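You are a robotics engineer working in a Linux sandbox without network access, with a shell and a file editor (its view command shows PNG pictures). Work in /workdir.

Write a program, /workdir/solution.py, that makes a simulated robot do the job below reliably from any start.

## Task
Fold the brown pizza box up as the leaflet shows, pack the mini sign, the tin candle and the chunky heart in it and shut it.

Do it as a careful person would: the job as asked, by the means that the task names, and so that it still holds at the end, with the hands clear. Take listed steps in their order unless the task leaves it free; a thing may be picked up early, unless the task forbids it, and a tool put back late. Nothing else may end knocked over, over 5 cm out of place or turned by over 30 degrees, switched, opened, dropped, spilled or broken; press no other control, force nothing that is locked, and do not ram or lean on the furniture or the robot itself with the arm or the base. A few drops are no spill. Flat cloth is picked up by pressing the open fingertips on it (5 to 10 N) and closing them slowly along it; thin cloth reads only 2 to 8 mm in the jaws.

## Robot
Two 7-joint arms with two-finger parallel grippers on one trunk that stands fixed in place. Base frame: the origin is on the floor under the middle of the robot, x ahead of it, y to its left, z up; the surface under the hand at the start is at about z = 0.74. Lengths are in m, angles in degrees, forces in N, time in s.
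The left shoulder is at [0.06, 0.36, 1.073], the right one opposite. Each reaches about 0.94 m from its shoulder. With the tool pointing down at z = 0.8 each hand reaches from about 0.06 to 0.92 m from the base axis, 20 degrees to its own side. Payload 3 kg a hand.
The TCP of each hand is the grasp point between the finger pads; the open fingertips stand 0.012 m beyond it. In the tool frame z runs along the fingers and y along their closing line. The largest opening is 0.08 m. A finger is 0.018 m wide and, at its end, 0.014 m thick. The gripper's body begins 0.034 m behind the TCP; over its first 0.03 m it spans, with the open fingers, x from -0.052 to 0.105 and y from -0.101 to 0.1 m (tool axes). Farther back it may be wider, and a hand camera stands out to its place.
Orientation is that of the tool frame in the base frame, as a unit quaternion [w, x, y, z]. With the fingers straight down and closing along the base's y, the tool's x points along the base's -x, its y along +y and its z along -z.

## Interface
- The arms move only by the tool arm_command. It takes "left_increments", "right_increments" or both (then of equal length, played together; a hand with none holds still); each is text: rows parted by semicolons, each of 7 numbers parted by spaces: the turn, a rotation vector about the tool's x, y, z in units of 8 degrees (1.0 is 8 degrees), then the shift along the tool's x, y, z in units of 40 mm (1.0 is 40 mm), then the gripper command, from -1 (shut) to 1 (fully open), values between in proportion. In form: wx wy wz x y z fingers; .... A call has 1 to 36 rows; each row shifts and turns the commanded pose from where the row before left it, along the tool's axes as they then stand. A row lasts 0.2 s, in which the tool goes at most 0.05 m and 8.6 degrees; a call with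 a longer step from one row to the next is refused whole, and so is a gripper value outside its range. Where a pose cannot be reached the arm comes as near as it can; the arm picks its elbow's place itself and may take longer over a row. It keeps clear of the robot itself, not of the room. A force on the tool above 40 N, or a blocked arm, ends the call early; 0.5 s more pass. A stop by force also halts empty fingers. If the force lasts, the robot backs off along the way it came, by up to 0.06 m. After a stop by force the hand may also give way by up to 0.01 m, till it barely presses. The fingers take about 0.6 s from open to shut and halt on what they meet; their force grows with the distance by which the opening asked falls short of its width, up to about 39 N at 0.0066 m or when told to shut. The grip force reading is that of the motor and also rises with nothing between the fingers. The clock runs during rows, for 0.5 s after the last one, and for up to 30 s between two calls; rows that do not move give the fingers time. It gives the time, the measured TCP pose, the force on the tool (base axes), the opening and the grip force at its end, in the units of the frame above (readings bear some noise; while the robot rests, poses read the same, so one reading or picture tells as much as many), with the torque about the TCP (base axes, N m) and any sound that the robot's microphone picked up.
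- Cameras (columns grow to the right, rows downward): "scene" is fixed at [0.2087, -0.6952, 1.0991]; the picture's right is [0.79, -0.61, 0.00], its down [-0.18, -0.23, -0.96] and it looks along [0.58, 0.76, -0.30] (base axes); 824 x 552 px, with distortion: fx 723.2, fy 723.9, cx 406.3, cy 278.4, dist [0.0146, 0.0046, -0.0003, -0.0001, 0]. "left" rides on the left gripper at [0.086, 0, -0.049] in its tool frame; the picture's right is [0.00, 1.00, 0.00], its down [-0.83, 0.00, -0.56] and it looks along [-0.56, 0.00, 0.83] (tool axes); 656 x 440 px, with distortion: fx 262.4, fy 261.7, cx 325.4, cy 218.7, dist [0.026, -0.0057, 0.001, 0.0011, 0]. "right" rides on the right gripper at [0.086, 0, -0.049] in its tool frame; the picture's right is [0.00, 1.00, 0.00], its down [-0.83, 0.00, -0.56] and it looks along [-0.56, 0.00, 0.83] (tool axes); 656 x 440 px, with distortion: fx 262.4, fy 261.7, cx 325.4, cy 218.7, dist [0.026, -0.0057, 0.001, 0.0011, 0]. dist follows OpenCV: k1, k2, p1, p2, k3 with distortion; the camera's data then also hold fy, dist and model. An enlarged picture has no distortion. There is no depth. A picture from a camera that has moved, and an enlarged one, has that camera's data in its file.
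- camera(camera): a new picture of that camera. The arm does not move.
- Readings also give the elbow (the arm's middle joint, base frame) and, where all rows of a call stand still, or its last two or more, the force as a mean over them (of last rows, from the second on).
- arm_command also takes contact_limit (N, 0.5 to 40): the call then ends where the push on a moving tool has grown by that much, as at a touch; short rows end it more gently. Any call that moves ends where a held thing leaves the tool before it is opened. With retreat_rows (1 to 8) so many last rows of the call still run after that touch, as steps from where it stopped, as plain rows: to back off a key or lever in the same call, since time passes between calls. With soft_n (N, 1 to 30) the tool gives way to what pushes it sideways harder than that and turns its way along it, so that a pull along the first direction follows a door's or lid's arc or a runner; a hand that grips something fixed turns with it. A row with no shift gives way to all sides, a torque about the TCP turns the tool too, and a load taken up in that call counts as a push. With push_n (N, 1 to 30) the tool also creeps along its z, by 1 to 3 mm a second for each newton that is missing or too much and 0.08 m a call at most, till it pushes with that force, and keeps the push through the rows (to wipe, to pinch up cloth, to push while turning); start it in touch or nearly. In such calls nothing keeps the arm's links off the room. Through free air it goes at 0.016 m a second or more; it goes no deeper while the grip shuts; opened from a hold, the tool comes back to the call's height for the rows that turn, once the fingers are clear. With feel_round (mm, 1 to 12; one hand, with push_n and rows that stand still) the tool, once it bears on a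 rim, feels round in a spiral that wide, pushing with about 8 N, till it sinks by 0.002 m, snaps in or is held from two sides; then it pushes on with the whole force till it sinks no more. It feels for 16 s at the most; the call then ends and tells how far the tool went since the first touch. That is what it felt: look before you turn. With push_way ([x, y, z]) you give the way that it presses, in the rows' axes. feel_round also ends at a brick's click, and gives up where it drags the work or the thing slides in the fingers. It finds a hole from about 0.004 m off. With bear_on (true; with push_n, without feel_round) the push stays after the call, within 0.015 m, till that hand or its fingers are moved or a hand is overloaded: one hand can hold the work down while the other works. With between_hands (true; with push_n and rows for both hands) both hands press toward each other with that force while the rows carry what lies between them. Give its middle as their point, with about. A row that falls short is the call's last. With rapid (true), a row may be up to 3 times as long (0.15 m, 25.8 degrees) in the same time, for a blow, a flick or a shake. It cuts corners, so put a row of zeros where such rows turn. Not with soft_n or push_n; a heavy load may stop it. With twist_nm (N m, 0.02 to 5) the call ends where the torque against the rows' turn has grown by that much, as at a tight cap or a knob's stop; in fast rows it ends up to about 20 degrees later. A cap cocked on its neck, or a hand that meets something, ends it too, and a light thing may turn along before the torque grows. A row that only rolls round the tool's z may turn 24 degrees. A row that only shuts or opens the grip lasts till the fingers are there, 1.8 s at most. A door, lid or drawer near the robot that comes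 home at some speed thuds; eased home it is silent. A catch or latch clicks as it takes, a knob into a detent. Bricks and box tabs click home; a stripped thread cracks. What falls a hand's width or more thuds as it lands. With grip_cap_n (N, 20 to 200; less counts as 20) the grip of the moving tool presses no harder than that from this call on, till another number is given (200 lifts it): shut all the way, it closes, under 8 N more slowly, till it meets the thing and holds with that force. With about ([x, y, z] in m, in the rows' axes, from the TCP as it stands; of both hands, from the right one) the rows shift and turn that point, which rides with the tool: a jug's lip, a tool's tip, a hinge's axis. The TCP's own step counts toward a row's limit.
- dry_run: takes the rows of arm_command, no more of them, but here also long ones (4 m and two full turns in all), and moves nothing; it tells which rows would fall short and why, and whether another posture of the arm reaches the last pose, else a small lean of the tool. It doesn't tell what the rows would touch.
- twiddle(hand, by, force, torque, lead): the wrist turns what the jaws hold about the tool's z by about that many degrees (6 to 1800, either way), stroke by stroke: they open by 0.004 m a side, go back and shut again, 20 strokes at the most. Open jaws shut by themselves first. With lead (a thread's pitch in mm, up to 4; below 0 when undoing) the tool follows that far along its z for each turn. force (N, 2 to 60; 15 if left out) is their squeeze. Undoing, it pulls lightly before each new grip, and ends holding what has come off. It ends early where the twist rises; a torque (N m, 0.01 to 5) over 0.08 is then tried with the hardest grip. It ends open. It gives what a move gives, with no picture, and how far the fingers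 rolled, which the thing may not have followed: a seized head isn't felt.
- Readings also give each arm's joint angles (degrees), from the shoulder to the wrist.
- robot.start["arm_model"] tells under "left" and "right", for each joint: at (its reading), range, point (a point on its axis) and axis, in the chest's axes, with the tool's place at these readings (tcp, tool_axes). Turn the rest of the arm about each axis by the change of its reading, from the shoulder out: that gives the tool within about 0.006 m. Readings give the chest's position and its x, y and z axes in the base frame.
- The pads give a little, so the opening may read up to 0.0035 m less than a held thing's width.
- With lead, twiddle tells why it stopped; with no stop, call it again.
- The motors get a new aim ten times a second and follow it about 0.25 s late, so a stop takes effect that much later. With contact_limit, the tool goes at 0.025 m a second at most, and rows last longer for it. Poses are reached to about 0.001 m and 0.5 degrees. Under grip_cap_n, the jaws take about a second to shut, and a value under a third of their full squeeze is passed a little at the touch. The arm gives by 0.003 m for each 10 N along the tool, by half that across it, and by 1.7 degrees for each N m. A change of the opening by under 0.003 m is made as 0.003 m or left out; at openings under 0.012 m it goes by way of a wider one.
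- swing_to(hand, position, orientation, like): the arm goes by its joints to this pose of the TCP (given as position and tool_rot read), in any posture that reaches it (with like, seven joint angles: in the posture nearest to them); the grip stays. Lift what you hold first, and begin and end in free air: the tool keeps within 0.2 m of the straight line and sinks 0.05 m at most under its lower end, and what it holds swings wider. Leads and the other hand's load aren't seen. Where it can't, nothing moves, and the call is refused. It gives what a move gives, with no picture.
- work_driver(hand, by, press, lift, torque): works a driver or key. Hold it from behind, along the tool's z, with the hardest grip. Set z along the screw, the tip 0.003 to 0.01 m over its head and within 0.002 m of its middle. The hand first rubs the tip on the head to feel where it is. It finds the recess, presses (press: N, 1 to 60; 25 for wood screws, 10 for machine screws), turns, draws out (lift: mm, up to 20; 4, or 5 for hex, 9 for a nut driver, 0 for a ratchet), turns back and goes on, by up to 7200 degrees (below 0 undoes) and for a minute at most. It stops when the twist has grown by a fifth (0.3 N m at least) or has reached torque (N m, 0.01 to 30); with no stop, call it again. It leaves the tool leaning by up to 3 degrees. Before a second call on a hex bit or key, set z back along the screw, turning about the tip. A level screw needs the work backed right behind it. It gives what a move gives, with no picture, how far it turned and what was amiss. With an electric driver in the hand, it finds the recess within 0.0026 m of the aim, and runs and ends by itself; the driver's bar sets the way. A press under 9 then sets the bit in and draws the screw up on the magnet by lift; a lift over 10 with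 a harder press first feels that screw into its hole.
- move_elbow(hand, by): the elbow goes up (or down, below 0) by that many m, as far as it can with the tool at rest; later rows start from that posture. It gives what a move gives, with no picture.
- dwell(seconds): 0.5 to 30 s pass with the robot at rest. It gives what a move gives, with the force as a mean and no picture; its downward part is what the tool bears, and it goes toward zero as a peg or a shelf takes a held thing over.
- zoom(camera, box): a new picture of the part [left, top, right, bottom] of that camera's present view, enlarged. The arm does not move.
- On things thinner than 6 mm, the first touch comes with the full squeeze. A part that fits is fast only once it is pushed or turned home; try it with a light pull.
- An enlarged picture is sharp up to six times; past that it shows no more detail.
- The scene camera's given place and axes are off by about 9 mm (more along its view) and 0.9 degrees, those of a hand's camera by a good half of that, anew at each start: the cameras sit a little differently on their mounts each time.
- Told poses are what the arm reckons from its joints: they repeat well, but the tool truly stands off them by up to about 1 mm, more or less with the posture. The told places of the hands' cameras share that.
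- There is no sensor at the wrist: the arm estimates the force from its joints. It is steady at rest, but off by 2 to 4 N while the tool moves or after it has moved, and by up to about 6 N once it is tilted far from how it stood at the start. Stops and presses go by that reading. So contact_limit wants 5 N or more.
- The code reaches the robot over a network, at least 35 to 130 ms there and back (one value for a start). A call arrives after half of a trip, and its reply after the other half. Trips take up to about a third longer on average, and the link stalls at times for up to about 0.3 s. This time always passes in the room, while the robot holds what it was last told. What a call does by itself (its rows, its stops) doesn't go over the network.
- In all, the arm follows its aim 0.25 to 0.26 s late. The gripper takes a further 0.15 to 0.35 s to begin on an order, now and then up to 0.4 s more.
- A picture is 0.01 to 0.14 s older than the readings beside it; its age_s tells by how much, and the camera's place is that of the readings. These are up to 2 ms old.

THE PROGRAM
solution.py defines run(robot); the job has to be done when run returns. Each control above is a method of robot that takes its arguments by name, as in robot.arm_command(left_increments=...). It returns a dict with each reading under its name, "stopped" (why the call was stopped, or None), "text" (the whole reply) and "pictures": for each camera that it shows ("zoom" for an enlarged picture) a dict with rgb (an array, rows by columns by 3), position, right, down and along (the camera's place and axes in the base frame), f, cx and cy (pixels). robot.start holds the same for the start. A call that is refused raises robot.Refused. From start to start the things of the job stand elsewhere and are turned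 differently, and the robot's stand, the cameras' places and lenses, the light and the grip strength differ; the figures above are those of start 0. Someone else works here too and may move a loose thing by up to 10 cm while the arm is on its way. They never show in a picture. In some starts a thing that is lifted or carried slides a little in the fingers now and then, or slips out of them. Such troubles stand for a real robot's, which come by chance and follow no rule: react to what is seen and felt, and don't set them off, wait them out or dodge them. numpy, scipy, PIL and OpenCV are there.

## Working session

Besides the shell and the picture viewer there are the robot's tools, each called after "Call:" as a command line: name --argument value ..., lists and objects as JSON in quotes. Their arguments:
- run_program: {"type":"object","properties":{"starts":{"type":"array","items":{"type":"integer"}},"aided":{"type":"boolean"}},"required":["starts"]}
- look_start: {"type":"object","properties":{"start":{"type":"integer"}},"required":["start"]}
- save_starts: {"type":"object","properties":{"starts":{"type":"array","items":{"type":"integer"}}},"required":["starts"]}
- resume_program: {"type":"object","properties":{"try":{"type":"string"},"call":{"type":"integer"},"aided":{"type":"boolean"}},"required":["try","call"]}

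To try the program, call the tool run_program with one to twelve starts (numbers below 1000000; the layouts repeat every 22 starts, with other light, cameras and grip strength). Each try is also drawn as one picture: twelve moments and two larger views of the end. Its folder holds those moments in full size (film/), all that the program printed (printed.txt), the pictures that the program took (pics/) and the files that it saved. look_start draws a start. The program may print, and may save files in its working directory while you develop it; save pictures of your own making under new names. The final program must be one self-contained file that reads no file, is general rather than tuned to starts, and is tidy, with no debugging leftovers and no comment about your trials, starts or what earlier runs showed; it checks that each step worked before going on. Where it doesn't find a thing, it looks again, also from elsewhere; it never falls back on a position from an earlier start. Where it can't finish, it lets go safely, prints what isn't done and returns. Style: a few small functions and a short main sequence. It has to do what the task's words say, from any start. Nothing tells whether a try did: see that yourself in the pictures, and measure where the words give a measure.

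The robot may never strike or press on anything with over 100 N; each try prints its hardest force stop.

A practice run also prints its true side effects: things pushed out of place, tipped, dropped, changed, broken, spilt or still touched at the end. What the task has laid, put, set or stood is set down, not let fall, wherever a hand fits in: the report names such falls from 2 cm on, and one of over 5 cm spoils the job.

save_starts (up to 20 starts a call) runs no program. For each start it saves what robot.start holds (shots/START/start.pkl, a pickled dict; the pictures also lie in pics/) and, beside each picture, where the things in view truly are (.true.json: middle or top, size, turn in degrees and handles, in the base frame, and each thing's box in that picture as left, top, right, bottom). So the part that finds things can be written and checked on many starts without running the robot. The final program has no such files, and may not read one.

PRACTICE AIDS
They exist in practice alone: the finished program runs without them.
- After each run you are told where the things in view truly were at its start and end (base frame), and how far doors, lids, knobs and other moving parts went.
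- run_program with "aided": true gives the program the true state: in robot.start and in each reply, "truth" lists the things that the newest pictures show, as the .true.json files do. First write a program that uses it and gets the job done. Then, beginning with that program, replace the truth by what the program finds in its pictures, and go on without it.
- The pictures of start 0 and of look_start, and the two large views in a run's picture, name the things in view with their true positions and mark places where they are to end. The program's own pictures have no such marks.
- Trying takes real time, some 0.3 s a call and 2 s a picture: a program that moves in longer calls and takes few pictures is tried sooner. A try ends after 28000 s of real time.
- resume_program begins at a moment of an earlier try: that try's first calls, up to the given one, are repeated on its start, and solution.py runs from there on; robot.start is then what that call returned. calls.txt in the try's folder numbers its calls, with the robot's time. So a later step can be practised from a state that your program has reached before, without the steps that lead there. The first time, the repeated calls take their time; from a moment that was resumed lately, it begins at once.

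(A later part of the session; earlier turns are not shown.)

```bash
cd /workdir && cat dev/build && wc -l dev/*.py && cat dev/a_base.py
```

```text
#!/bin/sh
# build            -> final solution;  build dbg -> with logging;  build res TRY CALL <<code -> resume helper
cd /workdir/dev
cat a_base.py b_vis.py c_job.py d_steps.py e_main.py > ../solution.py
[ -n "$1" ] && cat z_dbg.py >> ../solution.py
if [ "$1" = res ]; then
python3 - "$2" "$3" >> ../solution.py <<'P'
import sys,base64
print("STATE = pickle.loads(__import__('base64').b64decode(%r))" % base64.b64encode(open('/workdir/runs/%s/state_%s.pkl'%(sys.argv[1],sys.argv[2]),'rb').read()))
print("def run(robot):\n    job = restore(robot, STATE); D['n'] = %s\n    try: go(job)\n    except (Unfinished, Stopped) as e: print('Not done', e)" % sys.argv[2])
P
cat >> ../solution.py
fi
[ "$1" = add ] && cat >> ../solution.py
python3 -c "exec(open('/workdir/solution.py').read())"
   267 dev/a_base.py
   233 dev/b_vis.py
     6 dev/c1.py
     7 dev/c2.py
    26 dev/c3.py
    14 dev/c4.py
    28 dev/c5.py
    19 dev/c6.py
    22 dev/c7.py
    17 dev/c8.py
   290 dev/c_job.py
   309 dev/d_steps.py
    22 dev/dbg.py
    94 dev/e_main.py
    80 dev/kin.py
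    14 dev/layouts.py
   106 dev/lib0.py
    97 dev/lib1.py
   191 dev/lib2.py
    27 dev/mock.py
    18 dev/mont.py
    25 dev/o1.py
    20 dev/off.py
    50 dev/opt.py
    10 dev/ortho.py
    19 dev/s2.py
     7 dev/s3.py
    31 dev/scan.py
   319 dev/steps.py
   319 dev/steps_080.py
    20 dev/t1.py
    26 dev/t2.py
    22 dev/t3.py
    22 dev/t4.py
    12 dev/t5.py
    21 dev/t6.py
    19 dev/top.py
   222 dev/vis.py
    66 dev/world.py
    83 dev/z_dbg.py
  3200 total
"""Fold the pizza box, pack the sign, the candle and the heart in it, and shut it.

Lengths are in mm and angles in degrees. The box's frame lies on the table under the middle of its
base, with x toward the far side wall and y toward the front wall.
"""
from contextlib import suppress

import cv2
import numpy as np
from numpy.linalg import norm
from scipy.optimize import least_squares
from scipy.spatial import cKDTree
from scipy.spatial.transform import Rotation

TOP = 740.0
STILL = (None, None, None)


class Stopped(Exception):
    """A move did not go as planned; the step may be tried again."""


class Unfinished(Exception):
    """The job cannot be carried on."""


# ------------------------------------------------------------------ geometry

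def vec(*a):
    return np.array(a, float)


def sin(a):
    return np.sin(np.radians(a))


def cos(a):
    return np.cos(np.radians(a))


def turn(x, y, z):
    return Rotation.from_rotvec(np.radians([x, y, z])).as_matrix()


def attitude(heading, lean_x=0, lean_y=0):
    """The tool pointing down, its camera toward `heading`, its wrist leaning toward +x and +y."""
    return turn(-lean_y, lean_x, 0) @ turn(0, 0, heading) @ turn(180, 0, 0)


class Frame:
    """A level frame on the table."""

    def __init__(self, x, y, yaw):
        self.o, self.yaw, self.R = vec(x, y, TOP), yaw, turn(0, 0, yaw)

    def at(self, x, y, z=0):
        return self.o + self.R @ vec(x, y, z)

    def local(self, p):
        return (p - self.o) @ self.R

    def sub(self, x, y, yaw):
        return Frame(*self.at(x, y)[:2], self.yaw + yaw)

    def toward(self, other, share):
        return Frame(*(self.o + share * (other.o - self.o))[:2], self.yaw + share * (other.yaw - self.yaw))

    def tool(self, x, y, z, heading, lean=(0, 0), width=80, point=(0, 0, 12)):
        """The hand's pose (position, attitude, opening) that puts `point` of the tool at x, y, z."""
        R = self.R @ attitude(heading, *lean)
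        return self.at(x, y, z) - R @ vec(*point), R, width


ROOM = Frame(0, 0, 0)


def rect(x0, x1, y0, y1):
    return [(x0, y0), (x1, y0), (x1, y1), (x0, y1)]


def mirrored(*half):
    return [*half, *[(-x, y) for x, y in half[::-1]]]


def side_panels(name, s):
    def flip(*outline):
        return [(x * s, y) for x, y in outline]
    side = name + ' side'
    return {side: ('base', (86.6 * s, 0), (s, 0), flip(*rect(86.6, 134.6, -88.2, 88.2))),
            name + ' front ear': (side, (0, 88.2), (0, 1), flip((90, 88.2), (133, 88.2), (133, 127.5), (122.5, 147), (90, 147))),
            name + ' back ear': (side, (0, -88.2), (0, -1), flip((90, -88.2), (133, -88.2), (133, -123), (122.5, -143), (90, -143))),
            name + ' wing': ('lid', (82 * s, 0), (s, 0), flip((82, -305), (122.3, -290), (122.3, -192), (112.5, -173), (99, -157), (82, -145)))}


# The blank's panels: the parent, a point of the crease, the way outward from it, and the outline when flat.
PANELS = {'base': (None, None, None, rect(-86.6, 86.6, -91.5, 91.5)),
          'front wall': ('base', (0, 91.5), (0, 1), rect(-85, 85, 91.5, 139.7)),
          'wall top': ('front wall', (0, 139.7), (0, 1), rect(-83.5, 83.5, 139.7, 146.4)),
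          'inner wall': ('wall top', (0, 146.4), (0, 1), mirrored((83.5, 146.4), (81.5, 191.5), (65, 191.5), (63, 194.5), (33, 194.5), (31, 191.5))),
          'back wall': ('base', (0, -91.5), (0, -1), rect(-85, 85, -139.7, -91.5)),
          'lid': ('back wall', (0, -139.7), (0, -1), rect(-82, 82, -312.5, -139.7)),
          'flap': ('lid', (0, -312.5), (0, -1), mirrored((76, -312.5), (65.5, -351.7))),
          **side_panels('far', 1), **side_panels('near', -1)}


def folded(name, angles):
    """The turn and shift that take a panel from the flat blank to its place at these crease angles."""
    parent, point, out, _ = PANELS[name]
    if parent is None:
        return np.eye(3), np.zeros(3)
    R, o = turn(*(angles.get(name, 0) * vec(out[1], -out[0], 0))), vec(*point, 1.5)
    Rp, tp = folded(parent, angles)
    return Rp @ R, Rp @ (o - R @ o) + tp


def carried(name, angles, x, y):
    """Where a point of a panel's outer face comes to be."""
    R, t = folded(name, angles)
    return R @ vec(x, y, 0) + t


class Box(Frame):
    """Where the box is, and how far its creases are bent."""

    def __init__(self, x, y, yaw, angles=()):
        super().__init__(x, y, yaw)
        self.angles = dict(angles)

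    def bent(self, angles):
        return Box(*self.o[:2], self.yaw, {**self.angles, **angles})

    def panel(self, name, points):
        R, t = folded(name, self.angles)
        return (points @ R.T + t) @ self.R.T + self.o

    def outlines(self):
        return [self.panel(name, np.c_[outline, np.zeros(len(outline))]) for name, (*_, outline) in PANELS.items()]

    def faces(self, eye):
        """Each panel's outline, on the face that is turned to the eye."""
        for name, (*_, outline) in PANELS.items():
            under, over = self.panel(name, vec((*outline[0], 0), (*outline[0], 3)))
            yield name, np.c_[outline, np.full(len(outline), 3.0 * ((eye - over) @ (over - under) > 0))]


def along_outline(outline, step):
    """Points all round a polygon, and the side that each lies on."""
    sides = np.roll(outline, -1, 0) - outline
    counts = np.maximum(norm(sides, axis=1) // step, 1).astype(int)
    points = [corner + side * (np.arange(n)[:, None] + 0.5) / n for corner, side, n in zip(outline, sides, counts)]
    return np.concatenate(points), np.repeat(sides, counts, 0)


# ------------------------------------------------------------------ moving

class Hand:
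    """One arm. It keeps track of the commanded pose (p, R, w), which the rows are relative to."""

    def __init__(self, robot, name):
        self.robot, self.name, self.side = robot, name, 1 if name == 'left' else -1
        self.shoulder, self.mount = vec(60, 360 * self.side, 1073), np.zeros(7)
        self.reply, self.way_out = robot.start, np.zeros(3)
        self.w = self.width
        self.sync()

    def read(self, key):
        return np.array(self.reply[self.name + '_' + key])

    @property
    def width(self):
        return float(self.read('width')) * 1000

    def pose(self):
        return self.read('position') * 1000, Rotation.from_quat(self.read('tool_rot')[[1, 2, 3, 0]]).as_matrix()

    def point(self, x=0, y=0, z=12):
        p, R = self.pose()
        return p + R @ vec(x, y, z)

    def sync(self):
        (self.p, self.R), self.crept = self.pose(), False

    def angles(self, R):
        """The heading, as the wrist's range has it, and the lean of an attitude."""
        up = -R[:, 2]
        lean = np.degrees(up[:2] / np.sinc(np.arccos(np.clip(up[2], -1, 1)) / np.pi))
        x = turn(lean[1], -lean[0], 0) @ R[:, 0]
        low = -70 * self.side
        return vec((np.degrees(np.arctan2(x[1], x[0])) - low) % 360 + low, *lean)

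    def path(self, way, step=40, swing=7.5):
        """One pose for each row on the way through the given ones, in which None keeps a part as it is."""
        poses = [(self.p, self.R, self.w)]
        for goal in way:
            p, R, w = (old if new is None else new for old, new in zip(poses[-1], goal))
            p0, a0, a = poses[-1][0], self.angles(poses[-1][1]), self.angles(R)
            n = max(1, int(np.ceil(max(norm(p - p0) / step, norm(a - a0) / swing) - 1e-6)))
            poses += [(p0 + t * (p - p0), attitude(*(a0 + t * (a - a0))), w) for t in np.arange(1, n + 1) / n]
        return poses[1:]

    def rows(self, poses):
        rows = []
        for p, R, w in poses:
            spin = np.degrees(Rotation.from_matrix(self.R.T @ R).as_rotvec())
            rows.append(' '.join('%.5f' % v for v in (*spin / 8, *(p - self.p) @ self.R / 40, np.clip(w / 40 - 1, -1, 1))))
            self.p, self.R, self.w = p, R, w
        return ';'.join(rows)

    def go(self, *way, step=40, swing=7.5, push=None, **options):
        if push is not None:
            options.update(push_n=float(norm(push)), push_way=list(push @ self.R / norm(push)))
        return play({self: self.path(way, step, swing)}, **options)

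    def can(self, *way):
        """Whether the arm could go through these poses."""
        state = self.p, self.R, self.w
        rows = self.rows(self.path(way, 150, 30))
        self.p, self.R, self.w = state
        try:
            return self.name + ' hand would fall short' not in self.robot.dry_run(**{self.name + '_increments': rows})
        except self.robot.Refused:
            return False

    def shift(self, d, w=None, **options):
        return self.go((self.p + d, None, w), **options)

    def jaws(self, w):
        self.go((None, None, w), *[STILL] * 4)

    def press(self, force, **options):
        self.go(*[STILL] * 4, push=vec(0, 0, -force), **options)

    def touch(self, depth=9):
        """Sink slowly until the fingers meet something."""
        if not self.shift(vec(0, 0, -depth), step=0.5, contact_limit=6):
            raise Stopped('nothing was felt under the %s hand' % self.name)

    def enter(self, pose, height=70, aside=60):
        """Come to the pose from above and from the hand's own side."""
        p, R, w = pose
        z = max(p[2] + 15, TOP + height)
        self.go((vec(*self.p[:2], max(self.p[2], z)), None, None), (vec(p[0], p[1] + aside * self.side, z), R, w), (vec(*p[:2], z), R, w), pose)

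    def leave(self, d, w=None):
        """Go clear of what the hand bears on."""
        self.go((self.p + d, None, w), STILL, step=25)
        self.sync()


def play(paths, **options):
    """Send hands along their paths, together. True if a touch that was asked for ended the move."""
    count = max(map(len, paths.values()))
    for i in range(0, count, 36):
        rows = {hand.name + '_increments': hand.rows((path + path[-1:] * count)[i:min(i + 36, count)]) for hand, path in paths.items()}
        reply = next(iter(paths)).robot.arm_command(**rows, **options)
        trouble = reply['stopped']
        for hand in paths:
            hand.reply, hand.crept = reply, hand.crept or 'push_n' in options
            if not hand.crept and norm(hand.pose()[0] - hand.p) > 6 + norm(hand.read('wrist_force')):
                trouble = trouble or 'the %s hand fell short' % hand.name
        if trouble:
            for hand in paths:
                hand.sync()
            if reply['stopped'] and 'contact_limit' in options:
                return True
            raise Stopped(trouble)
    return False
```

```bash
cd /workdir && cat dev/b_vis.py
```

```text
# ------------------------------------------------------------------ seeing

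XS, YS = np.arange(330, 1150, 4.0), np.arange(-680, 640, 4.0)


class View:
    """A hand camera's picture, its colours measured against the table's grey.

    `mount` holds the camera's errors: a turn, a shift, and by how many pixels colours bleed."""

    def __init__(self, picture, mount):
        self.mount = mount
        self.eye, self.axes = vec(*picture['position']) * 1000, np.array([picture[k] for k in ('right', 'down', 'along')])
        self.f, self.c = vec(picture['f'], picture['fy']), vec(picture['cx'], picture['cy'])
        K = vec([self.f[0], 0, self.c[0]], [0, self.f[1], self.c[1]], [0, 0, 1])
        rgb = cv2.GaussianBlur(cv2.undistort(picture['rgb'], K, vec(*picture['dist'])).astype(np.float32) + 1, (0, 0), 0.8)
        sample = self.plan(rgb, np.arange(540, 920, 4), np.arange(-440, 400, 4), 0).reshape(-1, 3)
        sample = sample[sample.min(1) > 50] if (sample.min(1) > 50).any() else rgb.reshape(-1, 3)
        warmth = sample[:, 0] / sample[:, 2]
        self.rgb = rgb / np.median(sample[warmth < np.percentile(warmth, 10) + 0.1], 0)
        red, green, blue = np.moveaxis(self.rgb, 2, 0)
        self.light, self.warmth = self.rgb.mean(2), red - blue
        self.red = np.clip((red - 1.6 * green) / 0.25, 0, 1)
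        self.brown = np.clip(self.warmth / self.light / 0.15 - 0.7, 0, 1) * (red < 1.8 * green)
        self.white = np.clip((self.light - 1.05) / 0.2, 0, 1) * np.clip(2 - self.warmth / self.light / 0.09, 0, 1)
        self.coloured = np.maximum(self.white, self.brown)

    def pixel(self, P):
        q = (P - self.eye) @ self.axes.T @ turn(*self.mount[:3]) + self.mount[3:6]
        return q[..., :2] / np.maximum(q[..., 2:], 1) * self.f + self.c

    def ground(self, uv):
        """Where the rays through these pixels meet the table's plane."""
        back = turn(*self.mount[:3]).T @ self.axes
        eye = self.eye - self.mount[3:6] @ back
        ray = np.concatenate([(uv - self.c) / self.f, np.ones_like(uv[..., :1])], -1) @ back
        return eye + ray * (TOP - eye[2]) / np.minimum(ray[..., 2:], -0.01)

    @staticmethod
    def read(image, uv):
        """The image at these pixels; NaN at its rim and where the open fingers are."""
        values = cv2.remap(image.astype(np.float32), uv.astype(np.float32), None, cv2.INTER_LINEAR)
        u, v = abs(uv[..., 0] / image.shape[1] - 0.5), uv[..., 1] / image.shape[0]
        values[(u > 0.475) | (v < 0.03) | (v > np.where(u < 0.1, 0.9, 0.63))] = np.nan
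        return values

    def plan(self, image, xs, ys, z):
        """The image as a map of the level z above the table."""
        return self.read(image, self.pixel(grid(xs, ys, [TOP + z])[:, :, 0]))

    def silhouette(self, box):
        return fill(self.light.shape, [self.pixel(box.panel(*face)) for face in box.faces(self.eye)])


def grid(*axes):
    return np.stack(np.meshgrid(*axes, indexing='ij'), -1)


def fill(shape, polygons):
    mask = np.zeros(shape, np.float32)
    for polygon in polygons:
        cv2.fillPoly(mask, [np.round(np.clip(polygon, -2000, 2000) * 16).astype(np.int32)], 1, shift=4)
    return mask


def cells(points):
    """Row and column of these places in a map over XS and YS."""
    return (points[..., :2] - (XS[0], YS[0])) / (XS[1] - XS[0])


def covered(polygons, margin):
    """The map of what lies within `margin` of these polygons."""
    free = 1 - fill((len(XS), len(YS)), [cells(polygon)[:, ::-1] for polygon in polygons])
    return cv2.distanceTransform(free.astype(np.uint8), cv2.DIST_L2, 5) * (XS[1] - XS[0]) <= margin


def common(views, colour, xs, ys, z):
    """How much of a colour all the views that see a place find there."""
    return np.nan_to_num(np.fmin.reduce([view.plan(getattr(view, colour), xs, ys, z) for view in views]))


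def match(plan, xs, ys, shape, yaws, rim, shadow=()):
    """The frame in which a shape best matches a map, and how much it stands out from its rim (0 to 1).

    What the shape covers when shifted by `shadow` may look like it or not."""
    cell, best = xs[1] - xs[0], []
    half, width = int((norm(np.concatenate(shape), axis=1).max() + 3 * rim) / cell), int(rim / cell) * 2 + 1
    plan = np.pad(plan, half)
    for yaw in yaws:
        polygons = [polygon @ turn(0, 0, yaw)[:2, :2].T for polygon in shape]
        shadows = [polygon + t * vec(*shadow) for polygon in polygons for t in (0.3, 0.6, 1) if len(shadow)]
        inside, most = (fill((2 * half + 1,) * 2, [p[:, ::-1] / cell + half for p in some]) for some in (polygons, polygons + shadows))
        around = cv2.dilate(most, cv2.getStructuringElement(cv2.MORPH_ELLIPSE, (width, width))) - most
        _, score, _, (j, i) = cv2.minMaxLoc(cv2.matchTemplate(plan, inside / inside.sum() - around / around.sum(), cv2.TM_CCORR))
        best.append((score, xs[i], ys[j], yaw))
    score, *pose = max(best)
    return Frame(*pose), score


class Table:
    """The top's edges: the first long straight lines out from the flat blank."""

    def __init__(self, views, box):
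        maps = np.array([view.plan(view.rgb, XS, YS, 0) for view in views])
        maps[:, covered(box.outlines(), 12)] = np.nan
        middle = box.at(0, -80)
        self.near = self.edge(maps[:, :, abs(YS + 50) < 320], XS, middle[0], -1)
        sideways = maps[:, abs(XS - self.near - 150) < 135].swapaxes(1, 2)
        self.right, self.left = (self.edge(sideways, YS, middle[1] + 240 * way, way) for way in (-1, 1))

    @staticmethod
    def edge(maps, places, start, way):
        steps = norm(maps[:, 2:] - maps[:, :-2], axis=-1).swapaxes(0, 1).reshape(len(places) - 2, -1)
        lines = np.array([np.percentile(row[row > 0], 35) if (row > 0).sum() > 25 else 0 for row in steps])
        places = places[1:-1]
        first = places[((places - start) * way > 0) & (lines > 0.1)][::way][:1]
        if not len(first):
            raise Stopped("the table's edge was not seen")
        return np.average(places, weights=lines ** 2 * (abs(places - first - 3 * way) < 6))

    def holds(self, P, margin=0):
        return (P[..., 0] > self.near + margin) & (P[..., 1] > self.right + margin) & (P[..., 1] < self.left - margin)


def find_leaflet(views, box, table):
    """Points all over the leaflet, which leans back from its lower edge."""
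    where = table.holds(grid(XS, YS), 10) & (abs(XS - table.near - 400) < 130)[:, None] & ~covered(box.outlines(), 4)
    foot, score = match(common(views, 'coloured', XS, YS, 5) * where, XS, YS, [vec(*rect(0, 24, -210, 210))], range(-30, 31, 2), 28, (50, 0))
    if score < 0.4:
        raise Stopped('the leaflet was not seen')
    return np.array([foot.at(0.5 * z, y, z) for y in range(-210, 211, 12) for z in range(0, 270, 12)])


def find_box(views, angles):
    """Roughly where the box is, from the brown that is seen."""
    footprint = [outline[:, :2] for outline in Box(0, 0, 0, angles).outlines() if outline[:, 2].max() < TOP + 70]
    frame, _ = match(common(views, 'brown', XS, YS, 3), XS, YS, footprint, range(-180, 180, 3), 20)
    return Box(*frame.o[:2], frame.yaw, angles)


def guess_angles(views, box, table, creases):
    """Bend each crease so that the silhouette best covers what is brown on the table and spares what is not brown."""
    uv = grid(*map(np.arange, views[0].light.shape))[..., ::-1].astype(float)
    evidence = [np.nan_to_num(view.read(view.brown * (1 + table.holds(view.ground(uv))) - 1, uv)) for view in views]
    for crease in creases:
        def support(angle):
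            bent = box.bent({crease: angle})
            return sum((view.silhouette(bent) * e).sum() for view, e in zip(views, evidence)) - 4 * abs(angle - box.angles[crease])
        box = box.bent({crease: max([box.angles[crease], *range(0, 111, 10)], key=support)})
    return box


def edge_marks(view, box, reach):
    """Points on the box's silhouette, panel by panel, with where their edge is seen and the way across it."""
    mask, steps, marks = view.silhouette(box), np.arange(-reach - 2, reach + 2.1, 0.5), []
    for name, face in box.faces(view.eye):
        points, sides = along_outline(face, 5)
        uv = view.pixel(box.panel(name, points))
        along = view.pixel(box.panel(name, points + 0.01 * sides)) - uv
        across = along[:, ::-1] * (1, -1) / (norm(along, axis=1, keepdims=True) + 1e-9)
        cover = view.read(mask, uv[:, None] + across[:, None] * vec(-4, -2, 2, 4)[:, None])
        across *= np.where(cover[:, :1] > 0.5, 1, -1)
        warmth, brown = (view.read(image, uv[:, None] + across[:, None] * steps[:, None]) for image in (view.warmth, view.brown))
        fall = np.nan_to_num((warmth[:, :-8] - warmth[:, 8:]) * (brown[:, :-8] - brown[:, 8:] > 0.4))
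        weights = np.fmax(-np.diff(warmth), 0) ** 2 * (abs(np.arange(len(steps) - 1) - fall.argmax(1)[:, None] - 3.5) < 5)
        seen = uv + across * (weights @ (steps[1:] - 0.25) / (weights.sum(1) + 1e-9))[:, None]
        keep = (abs(cover @ (1, 1, -1, -1)) == 2) & np.isfinite(warmth).all(1) & (fall.max(1) > 0.1)
        if keep.any():
            marks.append((view, name, points[keep], seen[keep], across[keep]))
    return marks


def fit_box(views, box, creases=(), mounts=()):
    """Fit the box's place, these creases and these camera mounts to the edges seen. None if the edges disagree."""
    x = start = vec(*box.o[:2], box.yaw, *[box.angles[crease] for crease in creases], *np.ravel(mounts))
    spread = vec(20, 20, 5, *[8] * len(creases), *[0.5, 0.5, 0.5, 5, 5, 7, 1] * len(mounts))

    def state(x):
        for mount, value in zip(mounts, x[3 + len(creases):].reshape(-1, 7)):
            mount[:] = value
        return Box(*x[:3], {**box.angles, **dict(zip(creases, x[3:]))})

    def misses(x):
        now = state(x)
        return np.concatenate([[], *[((view.pixel(now.panel(name, points)) - seen) * across).sum(1) + view.mount[6]
                                     for view, name, points, seen, across in marks]])

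    for reach in (14, 10, 6, 6):
        marks = [mark for view in views for mark in edge_marks(view, state(x), reach)]
        x = least_squares(lambda x: np.r_[misses(x), (x - start) / spread], x, loss='cauchy', f_scale=reach / 6, x_scale=spread, max_nfev=8).x
    agree = abs(misses(x)) < 2
    return state(x) if agree.sum() > max(70, 0.7 * len(agree)) else None


class Item:
    """A thing to pack. It is gripped across its own y axis, and looks the same when turned by `period`."""

    def __init__(self, name, colour, outline, height, width, period, spot):
        self.name, self.colour, self.outline, self.height = name, colour, np.array(outline), height
        self.width, self.period, self.spot, self.frame = width, period, spot, None

    def points(self, frame):
        rim = along_outline(self.outline, 8)[0]
        return np.array([frame.at(*p, z) for p in rim for z in (self.height - 12, self.height)])

    def find(self, views, table):
        """Look for the item's top all over the table; True if it is clearly seen."""
        xs, ys = np.arange(table.near - 20, table.near + 530, 2.5), np.arange(table.right - 20, table.left + 20, 2.5)
        frame, score = match(common(views, self.colour, xs, ys, self.height), xs, ys, [self.outline], range(0, self.period, 6), 10)
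        self.frame = frame if score > 0.68 else self.frame
        return score > 0.68

    def sight(self, view):
        """Place the item exactly from one close view, in which its flanks show too; True if it is clearly seen."""
        frame = self.frame
        for reach, cell in ((150, 2), (60, 0.7)):
            xs, ys = (np.arange(-reach, reach, cell) + frame.o[i] for i in (0, 1))
            yaws = range(0, self.period, 6) if cell > 1 else frame.yaw + np.arange(-6, 6.1, 1.5)
            flank = (view.eye - frame.o)[:2] * self.height / (view.eye[2] - TOP)
            frame, score = match(common([view], self.colour, xs, ys, self.height), xs, ys, [self.outline], yaws, 10, flank)
        self.frame = frame if score > 0.68 else self.frame
        return score > 0.68


def things_to_pack():
    """The items, each with its place in the box and the heading of the hand that sets it there."""
    a = np.arange(0, 360, 10)
    heart = np.c_[28 * sin(a) ** 3, 1.76 * (2.5 + 13 * cos(a) - 5 * cos(2 * a) - 2 * cos(3 * a) - cos(4 * a))]
    return [Item('mini sign', 'white', rect(-45, 45, -25, 25), 22, 49.3, 180, (28, 24, 270)),
            Item('tin candle', 'white', 25.5 * np.c_[cos(a), sin(a)], 32, 52.7, 1, (-42, 25, 360)),
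            Item('chunky heart', 'red', heart, 20, 48.8, 360, (-26, -47, 90))]
```

```bash
cd /workdir && cat dev/c_job.py
```

```text
# ------------------------------------------------------------------ keeping track

# Where the left and the right hand look from: x, y, height of the fingertips, heading.
OVER_TABLE = (((520, 200, 280, 180), (520, -240, 280, 180)), ((690, 340, 280, 90), (690, -390, 280, 270)))
OVER_BLANK = (((10, 150, 230, 90), (10, -300, 230, 270)),)
OVER_TRAY = (((0, 90, 240, 90), (-150, -160, 250, 180)),)
OVER_STATION = (((-70, 20, 240, 180), (170, -30, 240, 360)),)


class Job:
    """The hands, and what is known of the table and the things on it."""

    def __init__(self, robot):
        self.robot = robot
        self.hands = self.left, self.right = Hand(robot, 'left'), Hand(robot, 'right')
        self.items, self.packed = things_to_pack(), []
        self.box = self.table = self.leaflet = self.station = None
        self.stances = OVER_BLANK

    def view(self, hand):
        return View(self.robot.camera(camera=hand.name)['pictures'][hand.name], hand.mount)

    def views(self, frame, stances, aside=0):
        """Pictures from these stances; with `aside`, from so much higher and farther out."""
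        views = []
        for pair in stances:
            ways = {}
            for hand, (x, y, z, heading) in zip(self.hands, pair):
                p, R, w = frame.tool(x, y + aside * hand.side, z + aside, heading)
                ways[hand] = hand.path([(vec(*hand.p[:2], max(p[2], hand.p[2])), None, None), (p, R, w)])
            with suppress(Stopped):
                play(ways)
            views += [self.view(hand) for hand in self.hands]
        return views

    def survey(self):
        """Find the blank, the table, the leaflet and the items, and learn how the cameras sit."""
        for aside in (0, 40, -40, 80):
            for hand in self.hands:
                hand.mount[:] = 0
            views = self.views(ROOM, OVER_TABLE, aside)
            self.box = fit_box(views, find_box(views, {}), mounts=[hand.mount for hand in self.hands])
            with suppress(Stopped):
                if self.box:
                    self.table = Table(views, self.box)
                    self.leaflet = find_leaflet(views, self.box, self.table)
                    break
        else:
            raise Unfinished('the blank, the table and the leaflet were not all found')
        for item in self.items:
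            item.find(views, self.table) or self.search(item)

    def search(self, item):
        for aside in (0, -70, 60, -120):
            views = self.views(ROOM, OVER_TABLE, aside if self.stances is OVER_BLANK else abs(aside))
            if any(item.find(some, self.table) for some in (views, *zip(views))):
                return
        raise Unfinished('the %s was not found' % item.name)

    def look(self, expected=()):
        """See where the box is now, and how far the creases that are expected to have changed are bent."""
        box = self.box.bent(dict(expected))
        for aside in (0, 70, 130):
            views = self.views(box, self.stances, aside)
            seen = self.measure(views, box, expected) or self.measure(views, find_box(views, box.angles), expected)
            if seen:
                self.box = seen
                for item in self.items:
                    item in self.packed or item.find(views, self.table)
                return
        raise Unfinished('the box was not recognised')

    def measure(self, views, box, creases):
        box = guess_angles(views, box, self.table, creases)
        return fit_box(views, box, list(creases))

    def let_go(self):
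        """Open what is gripped and take both hands off the work, the one that pushed first."""
        for hand in sorted(self.hands, key=lambda hand: -norm(hand.way_out)):
            with suppress(Stopped):
                if hand.w == 0 and hand.width > 1:
                    hand.jaws(min(80, hand.width + 20))
                if hand.way_out.any():
                    hand.leave(hand.way_out)
            with suppress(Stopped):
                hand.leave(vec(0, 0, max(0, TOP + 130 - hand.p[2])))
            hand.way_out = np.zeros(3)

    def stand_back(self, *hands):
        """Wait high up, each hand on its own side."""
        play({hand: hand.path([(vec(*hand.p[:2], max(hand.p[2], TOP + 260)), None, None),
                               ROOM.tool(self.table.near + 110, 30 + 400 * hand.side, 260, 180 - 90 * hand.side)]) for hand in hands})


# ------------------------------------------------------------------ carrying

# Where the card and the hands come near the table during the folding, in the box's frame.
WORKROOM = [rect(-150, 150, -305, 190), rect(0, 185, 35, 115), rect(0, 172, -300, -240), rect(-95, 95, 0, 205),
            rect(-25, 25, 0, 285), rect(-150, 135, -392, 0), rect(-30, 70, -425, 0)]


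class Grip:
    """How a hand holds an item: its heading in the item's frame, and its lean about and across the closing line."""

    def __init__(self, hand, item, heading, pitch=0, roll=0):
        self.hand, self.item, self.heading, self.pitch, self.roll = hand, item, heading, pitch, roll
        self.opening = item.width + 22

    def pose(self, frame, z=0, width=None):
        height = max(9, self.item.height - 19) + 0.3 * abs(self.roll)
        return frame.sub(0, 0, self.heading).tool(0, 0, z + height, 0, (-self.pitch, self.roll), self.opening if width is None else width)

    def clearance(self, frame, obstacles):
        """How far the hand stays off the obstacles; below zero if it is out of reach or would meet the table."""
        p, R, w = self.pose(frame)
        to_shoulder = (self.hand.shoulder - p) @ R + (0, 0, 210)
        if np.hypot(norm(to_shoulder[:2]) - 88, to_shoulder[2]) > 708:
            return -1
        parts = [((-9, 9), (s * w / 2, s * (w / 2 + 15)), (-8, 12)) for s in (1, -1)]
        parts += [((-30, 30), (-100, 100), (-90, -34)), ((-52, 105), (-30, 30), (-100, -50)), ((-50, 50), (-50, 50), (-280, -100))]
        points = np.concatenate([grid(*[np.linspace(a, b, 2 + int(abs(b - a) / 18)) for a, b in part]).reshape(-1, 3) for part in parts]) @ R.T + p
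        return obstacles.query(points)[0].min() if points[:, 2].min() > TOP + 2 else -1


def obstacles_to(job, item):
    card = np.concatenate([along_outline(outline, 8)[0] for outline in job.box.outlines()])
    others = [other.points(other.frame) for other in job.items if other is not item]
    return cKDTree(np.concatenate([job.leaflet, card[card[:, 2] > TOP + 8], *others]))


def way_to(job, hand, pose, z):
    """The way, at the height z, to above a pose, by a lane that is clear of both the leaflet and the lid."""
    (x, y, _), R, w = pose
    lane = job.table.near + 180
    return [(vec(*hand.p[:2], z), None, None), (vec(lane, hand.p[1], z), None, None), (vec(lane, y, z), R, w), (vec(x, y, z), R, w)]


def choose_grip(job, item):
    """The plainest grip that is within reach and clear of other things."""
    obstacles, options = obstacles_to(job, item), []
    for hand in job.hands:
        for heading in range(0, 360, 15 if item.period == 1 else 180):
            for pitch, roll in grid((0, -8, 8, 16, 24, 32, 40, 46), (0, 5, -5, 10, -10)).reshape(-1, 2):
                grip = Grip(hand, item, heading, pitch, roll)
                room = grip.clearance(item.frame, obstacles)
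                twist = abs(hand.angles(grip.pose(item.frame)[1])[0] - 180 + 60 * hand.side)
                if room > 0 and twist < 170:
                    options.append((3 * abs(pitch) + 6 * abs(roll) + 500 / min(room, 30) + twist / 20 + abs(item.frame.o[1] - hand.shoulder[1]) / 5, grip))
    for _, grip in sorted(options, key=lambda option: option[0])[:40]:
        pose = grip.pose(item.frame)
        if grip.hand.can(*way_to(job, grip.hand, pose, TOP + 260)[:3], (pose[0] - 100 * pose[1][:, 2], None, None), pose):
            return grip
    raise Unfinished('the %s is out of reach' % item.name)


def sight(job, grip, frame):
    """Look at the item from just behind the grip; True if it is seen."""
    p, R, _ = grip.pose(frame)
    grip.hand.go((p - 100 * R[:, 2], R, 80))
    grip.item.frame = frame
    return grip.item.sight(job.view(grip.hand))


def pick(job, item):
    """Take hold of the item, which may not be where it was seen last. Gives the grip."""
    for _ in range(5):
        grip, known = choose_grip(job, item), item.frame
        hand = grip.hand
        job.stand_back(*[other for other in job.hands if other is not hand])
        hand.go(*way_to(job, hand, grip.pose(known), TOP + 260)[:3])
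        if not sight(job, grip, known):
            job.search(item)
            continue
        turned = (item.frame.yaw - known.yaw + item.period / 2) % item.period - item.period / 2
        item.frame = Frame(*item.frame.o[:2], known.yaw + turned)
        if norm(item.frame.o - known.o) < 15 and abs(turned) < 12:
            p, R, w = grip.pose(item.frame)
            hand.go((p - 40 * R[:, 2], R, w))
            if not hand.go((p, R, w), step=5, contact_limit=10):
                hand.jaws(0)
                if abs(hand.width - item.width) < 4:
                    return grip
                hand.jaws(80)
            hand.go((p - 100 * R[:, 2], R, 80))
    raise Unfinished('the %s could not be gripped' % item.name)


def lower(job, grip, frame, level):
    """Carry the item over what stands in its way and lower it until it touches. Gives how much too high that is."""
    hand, grip.roll = grip.hand, 0
    p, R, w = grip.pose(frame, level, 0)
    clear = 62 if job.box.angles else 42
    hand.go(*way_to(job, hand, (p, R, w), p[2] - level + clear), step=25, swing=6)
    if abs(hand.width - grip.item.width) > 8:
        raise Stopped('the %s has slipped' % grip.item.name)
    hand.go((p + vec(0, 0, 5), R, w), step=5, contact_limit=8) or hand.touch(12)
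    return hand.pose()[0][2] - p[2]


def release(job, grip, frame, gap):
    hand = grip.hand
    hand.shift(vec(0, 0, 0.5))
    hand.jaws(hand.width + gap)
    hand.shift(-70 * hand.R[:, 2], step=20)
    sight(job, grip, frame) or job.search(grip.item)


def workroom(job):
    """The map of where no item may stand: round the folding station, and on the box's way there."""
    polygons = [np.array([job.station.at(*corner) for corner in polygon]) for polygon in WORKROOM]
    for share in np.linspace(0, 1, 25):
        frame = job.box.toward(job.station, share)
        polygons += Box(*frame.o[:2], frame.yaw, job.box.angles).outlines()
    return covered(polygons, 6)


def within(area, points):
    return area[tuple(np.clip(cells(points).round().astype(int), 0, np.subtract(area.shape, 1)).T)].any()


def parking_place(job, grip):
    """The nearest place out of the way at which the item can be set down, and later taken with an upright hand."""
    item, hand, obstacles = grip.item, grip.hand, obstacles_to(job, grip.item)
    taken = cv2.dilate(workroom(job).astype(np.uint8), np.ones((5, 5))) > 0
    places = grid(XS[::3], YS[::3])
    places = places[job.table.holds(places, 30) & ~taken[::3, ::3] & (norm(places - hand.shoulder[:2], axis=-1) < 792)]
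    options = [(norm(place - item.frame.o[:2]) + abs(by) / 2, *place, item.frame.yaw + by) for place in places for by in range(-180, 180, 30)]
    for least in (25, 12, 5):
        for _, *pose in sorted(options):
            frame = Frame(*pose)
            points = item.points(frame)
            if within(taken, points) or not job.table.holds(points, -3).all() or obstacles.query(points)[0].min() < least + 10:
                continue
            grips = Grip(hand, item, grip.heading, grip.pitch), Grip(hand, item, grip.heading)
            if all(g.clearance(frame, obstacles) > least for g in grips) and hand.can(*way_to(job, hand, grips[0].pose(frame), TOP + 70), grips[0].pose(frame)):
                return frame
    return item.frame


def park(job, grip):
    frame = parking_place(job, grip)
    lower(job, grip, frame, 0)
    release(job, grip, frame, 20)


def carry(job, item, put):
    """Pick the item and put it somewhere. If that goes wrong, let go of it low and find it again."""
    try:
        put(job, pick(job, item))
    except Stopped:
        for hand in job.hands:
            if hand.w == 0 and hand.width > 10:
                with suppress(Stopped):
                    hand.touch(90)
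        job.let_go()
        job.search(item)


def make_room(job):
    """Move the items that are in the way of the folding."""
    for _ in range(8):
        area = workroom(job)
        blocking = [item for item in job.items if within(area, item.points(item.frame))]
        if not blocking:
            return
        carry(job, min(blocking, key=lambda item: item.frame.o[0]), park)
    raise Unfinished('there is no room to fold the box')


def put_in_box(job, grip):
    """Set the item on its spot in the box. One that is held askew, or meets something, is set aside for a new grip."""
    item, (x, y, heading) = grip.item, grip.item.spot
    if grip.pitch:
        return park(job, grip)
    frame = job.box.sub(x, y, heading - grip.heading)
    if lower(job, grip, frame, 3) > 9:
        return park(job, grip)
    release(job, grip, frame, 7)


def pack(job, item):
    for _ in range(6):
        carry(job, item, put_in_box)
        job.look()
        x, y, _ = job.box.local(item.points(item.frame)).T
        if abs(x).max() < 77 and -86 < y.min() and y.max() < 75:
            return job.packed.append(item)
    raise Unfinished('the %s is not in the box' % item.name)
```

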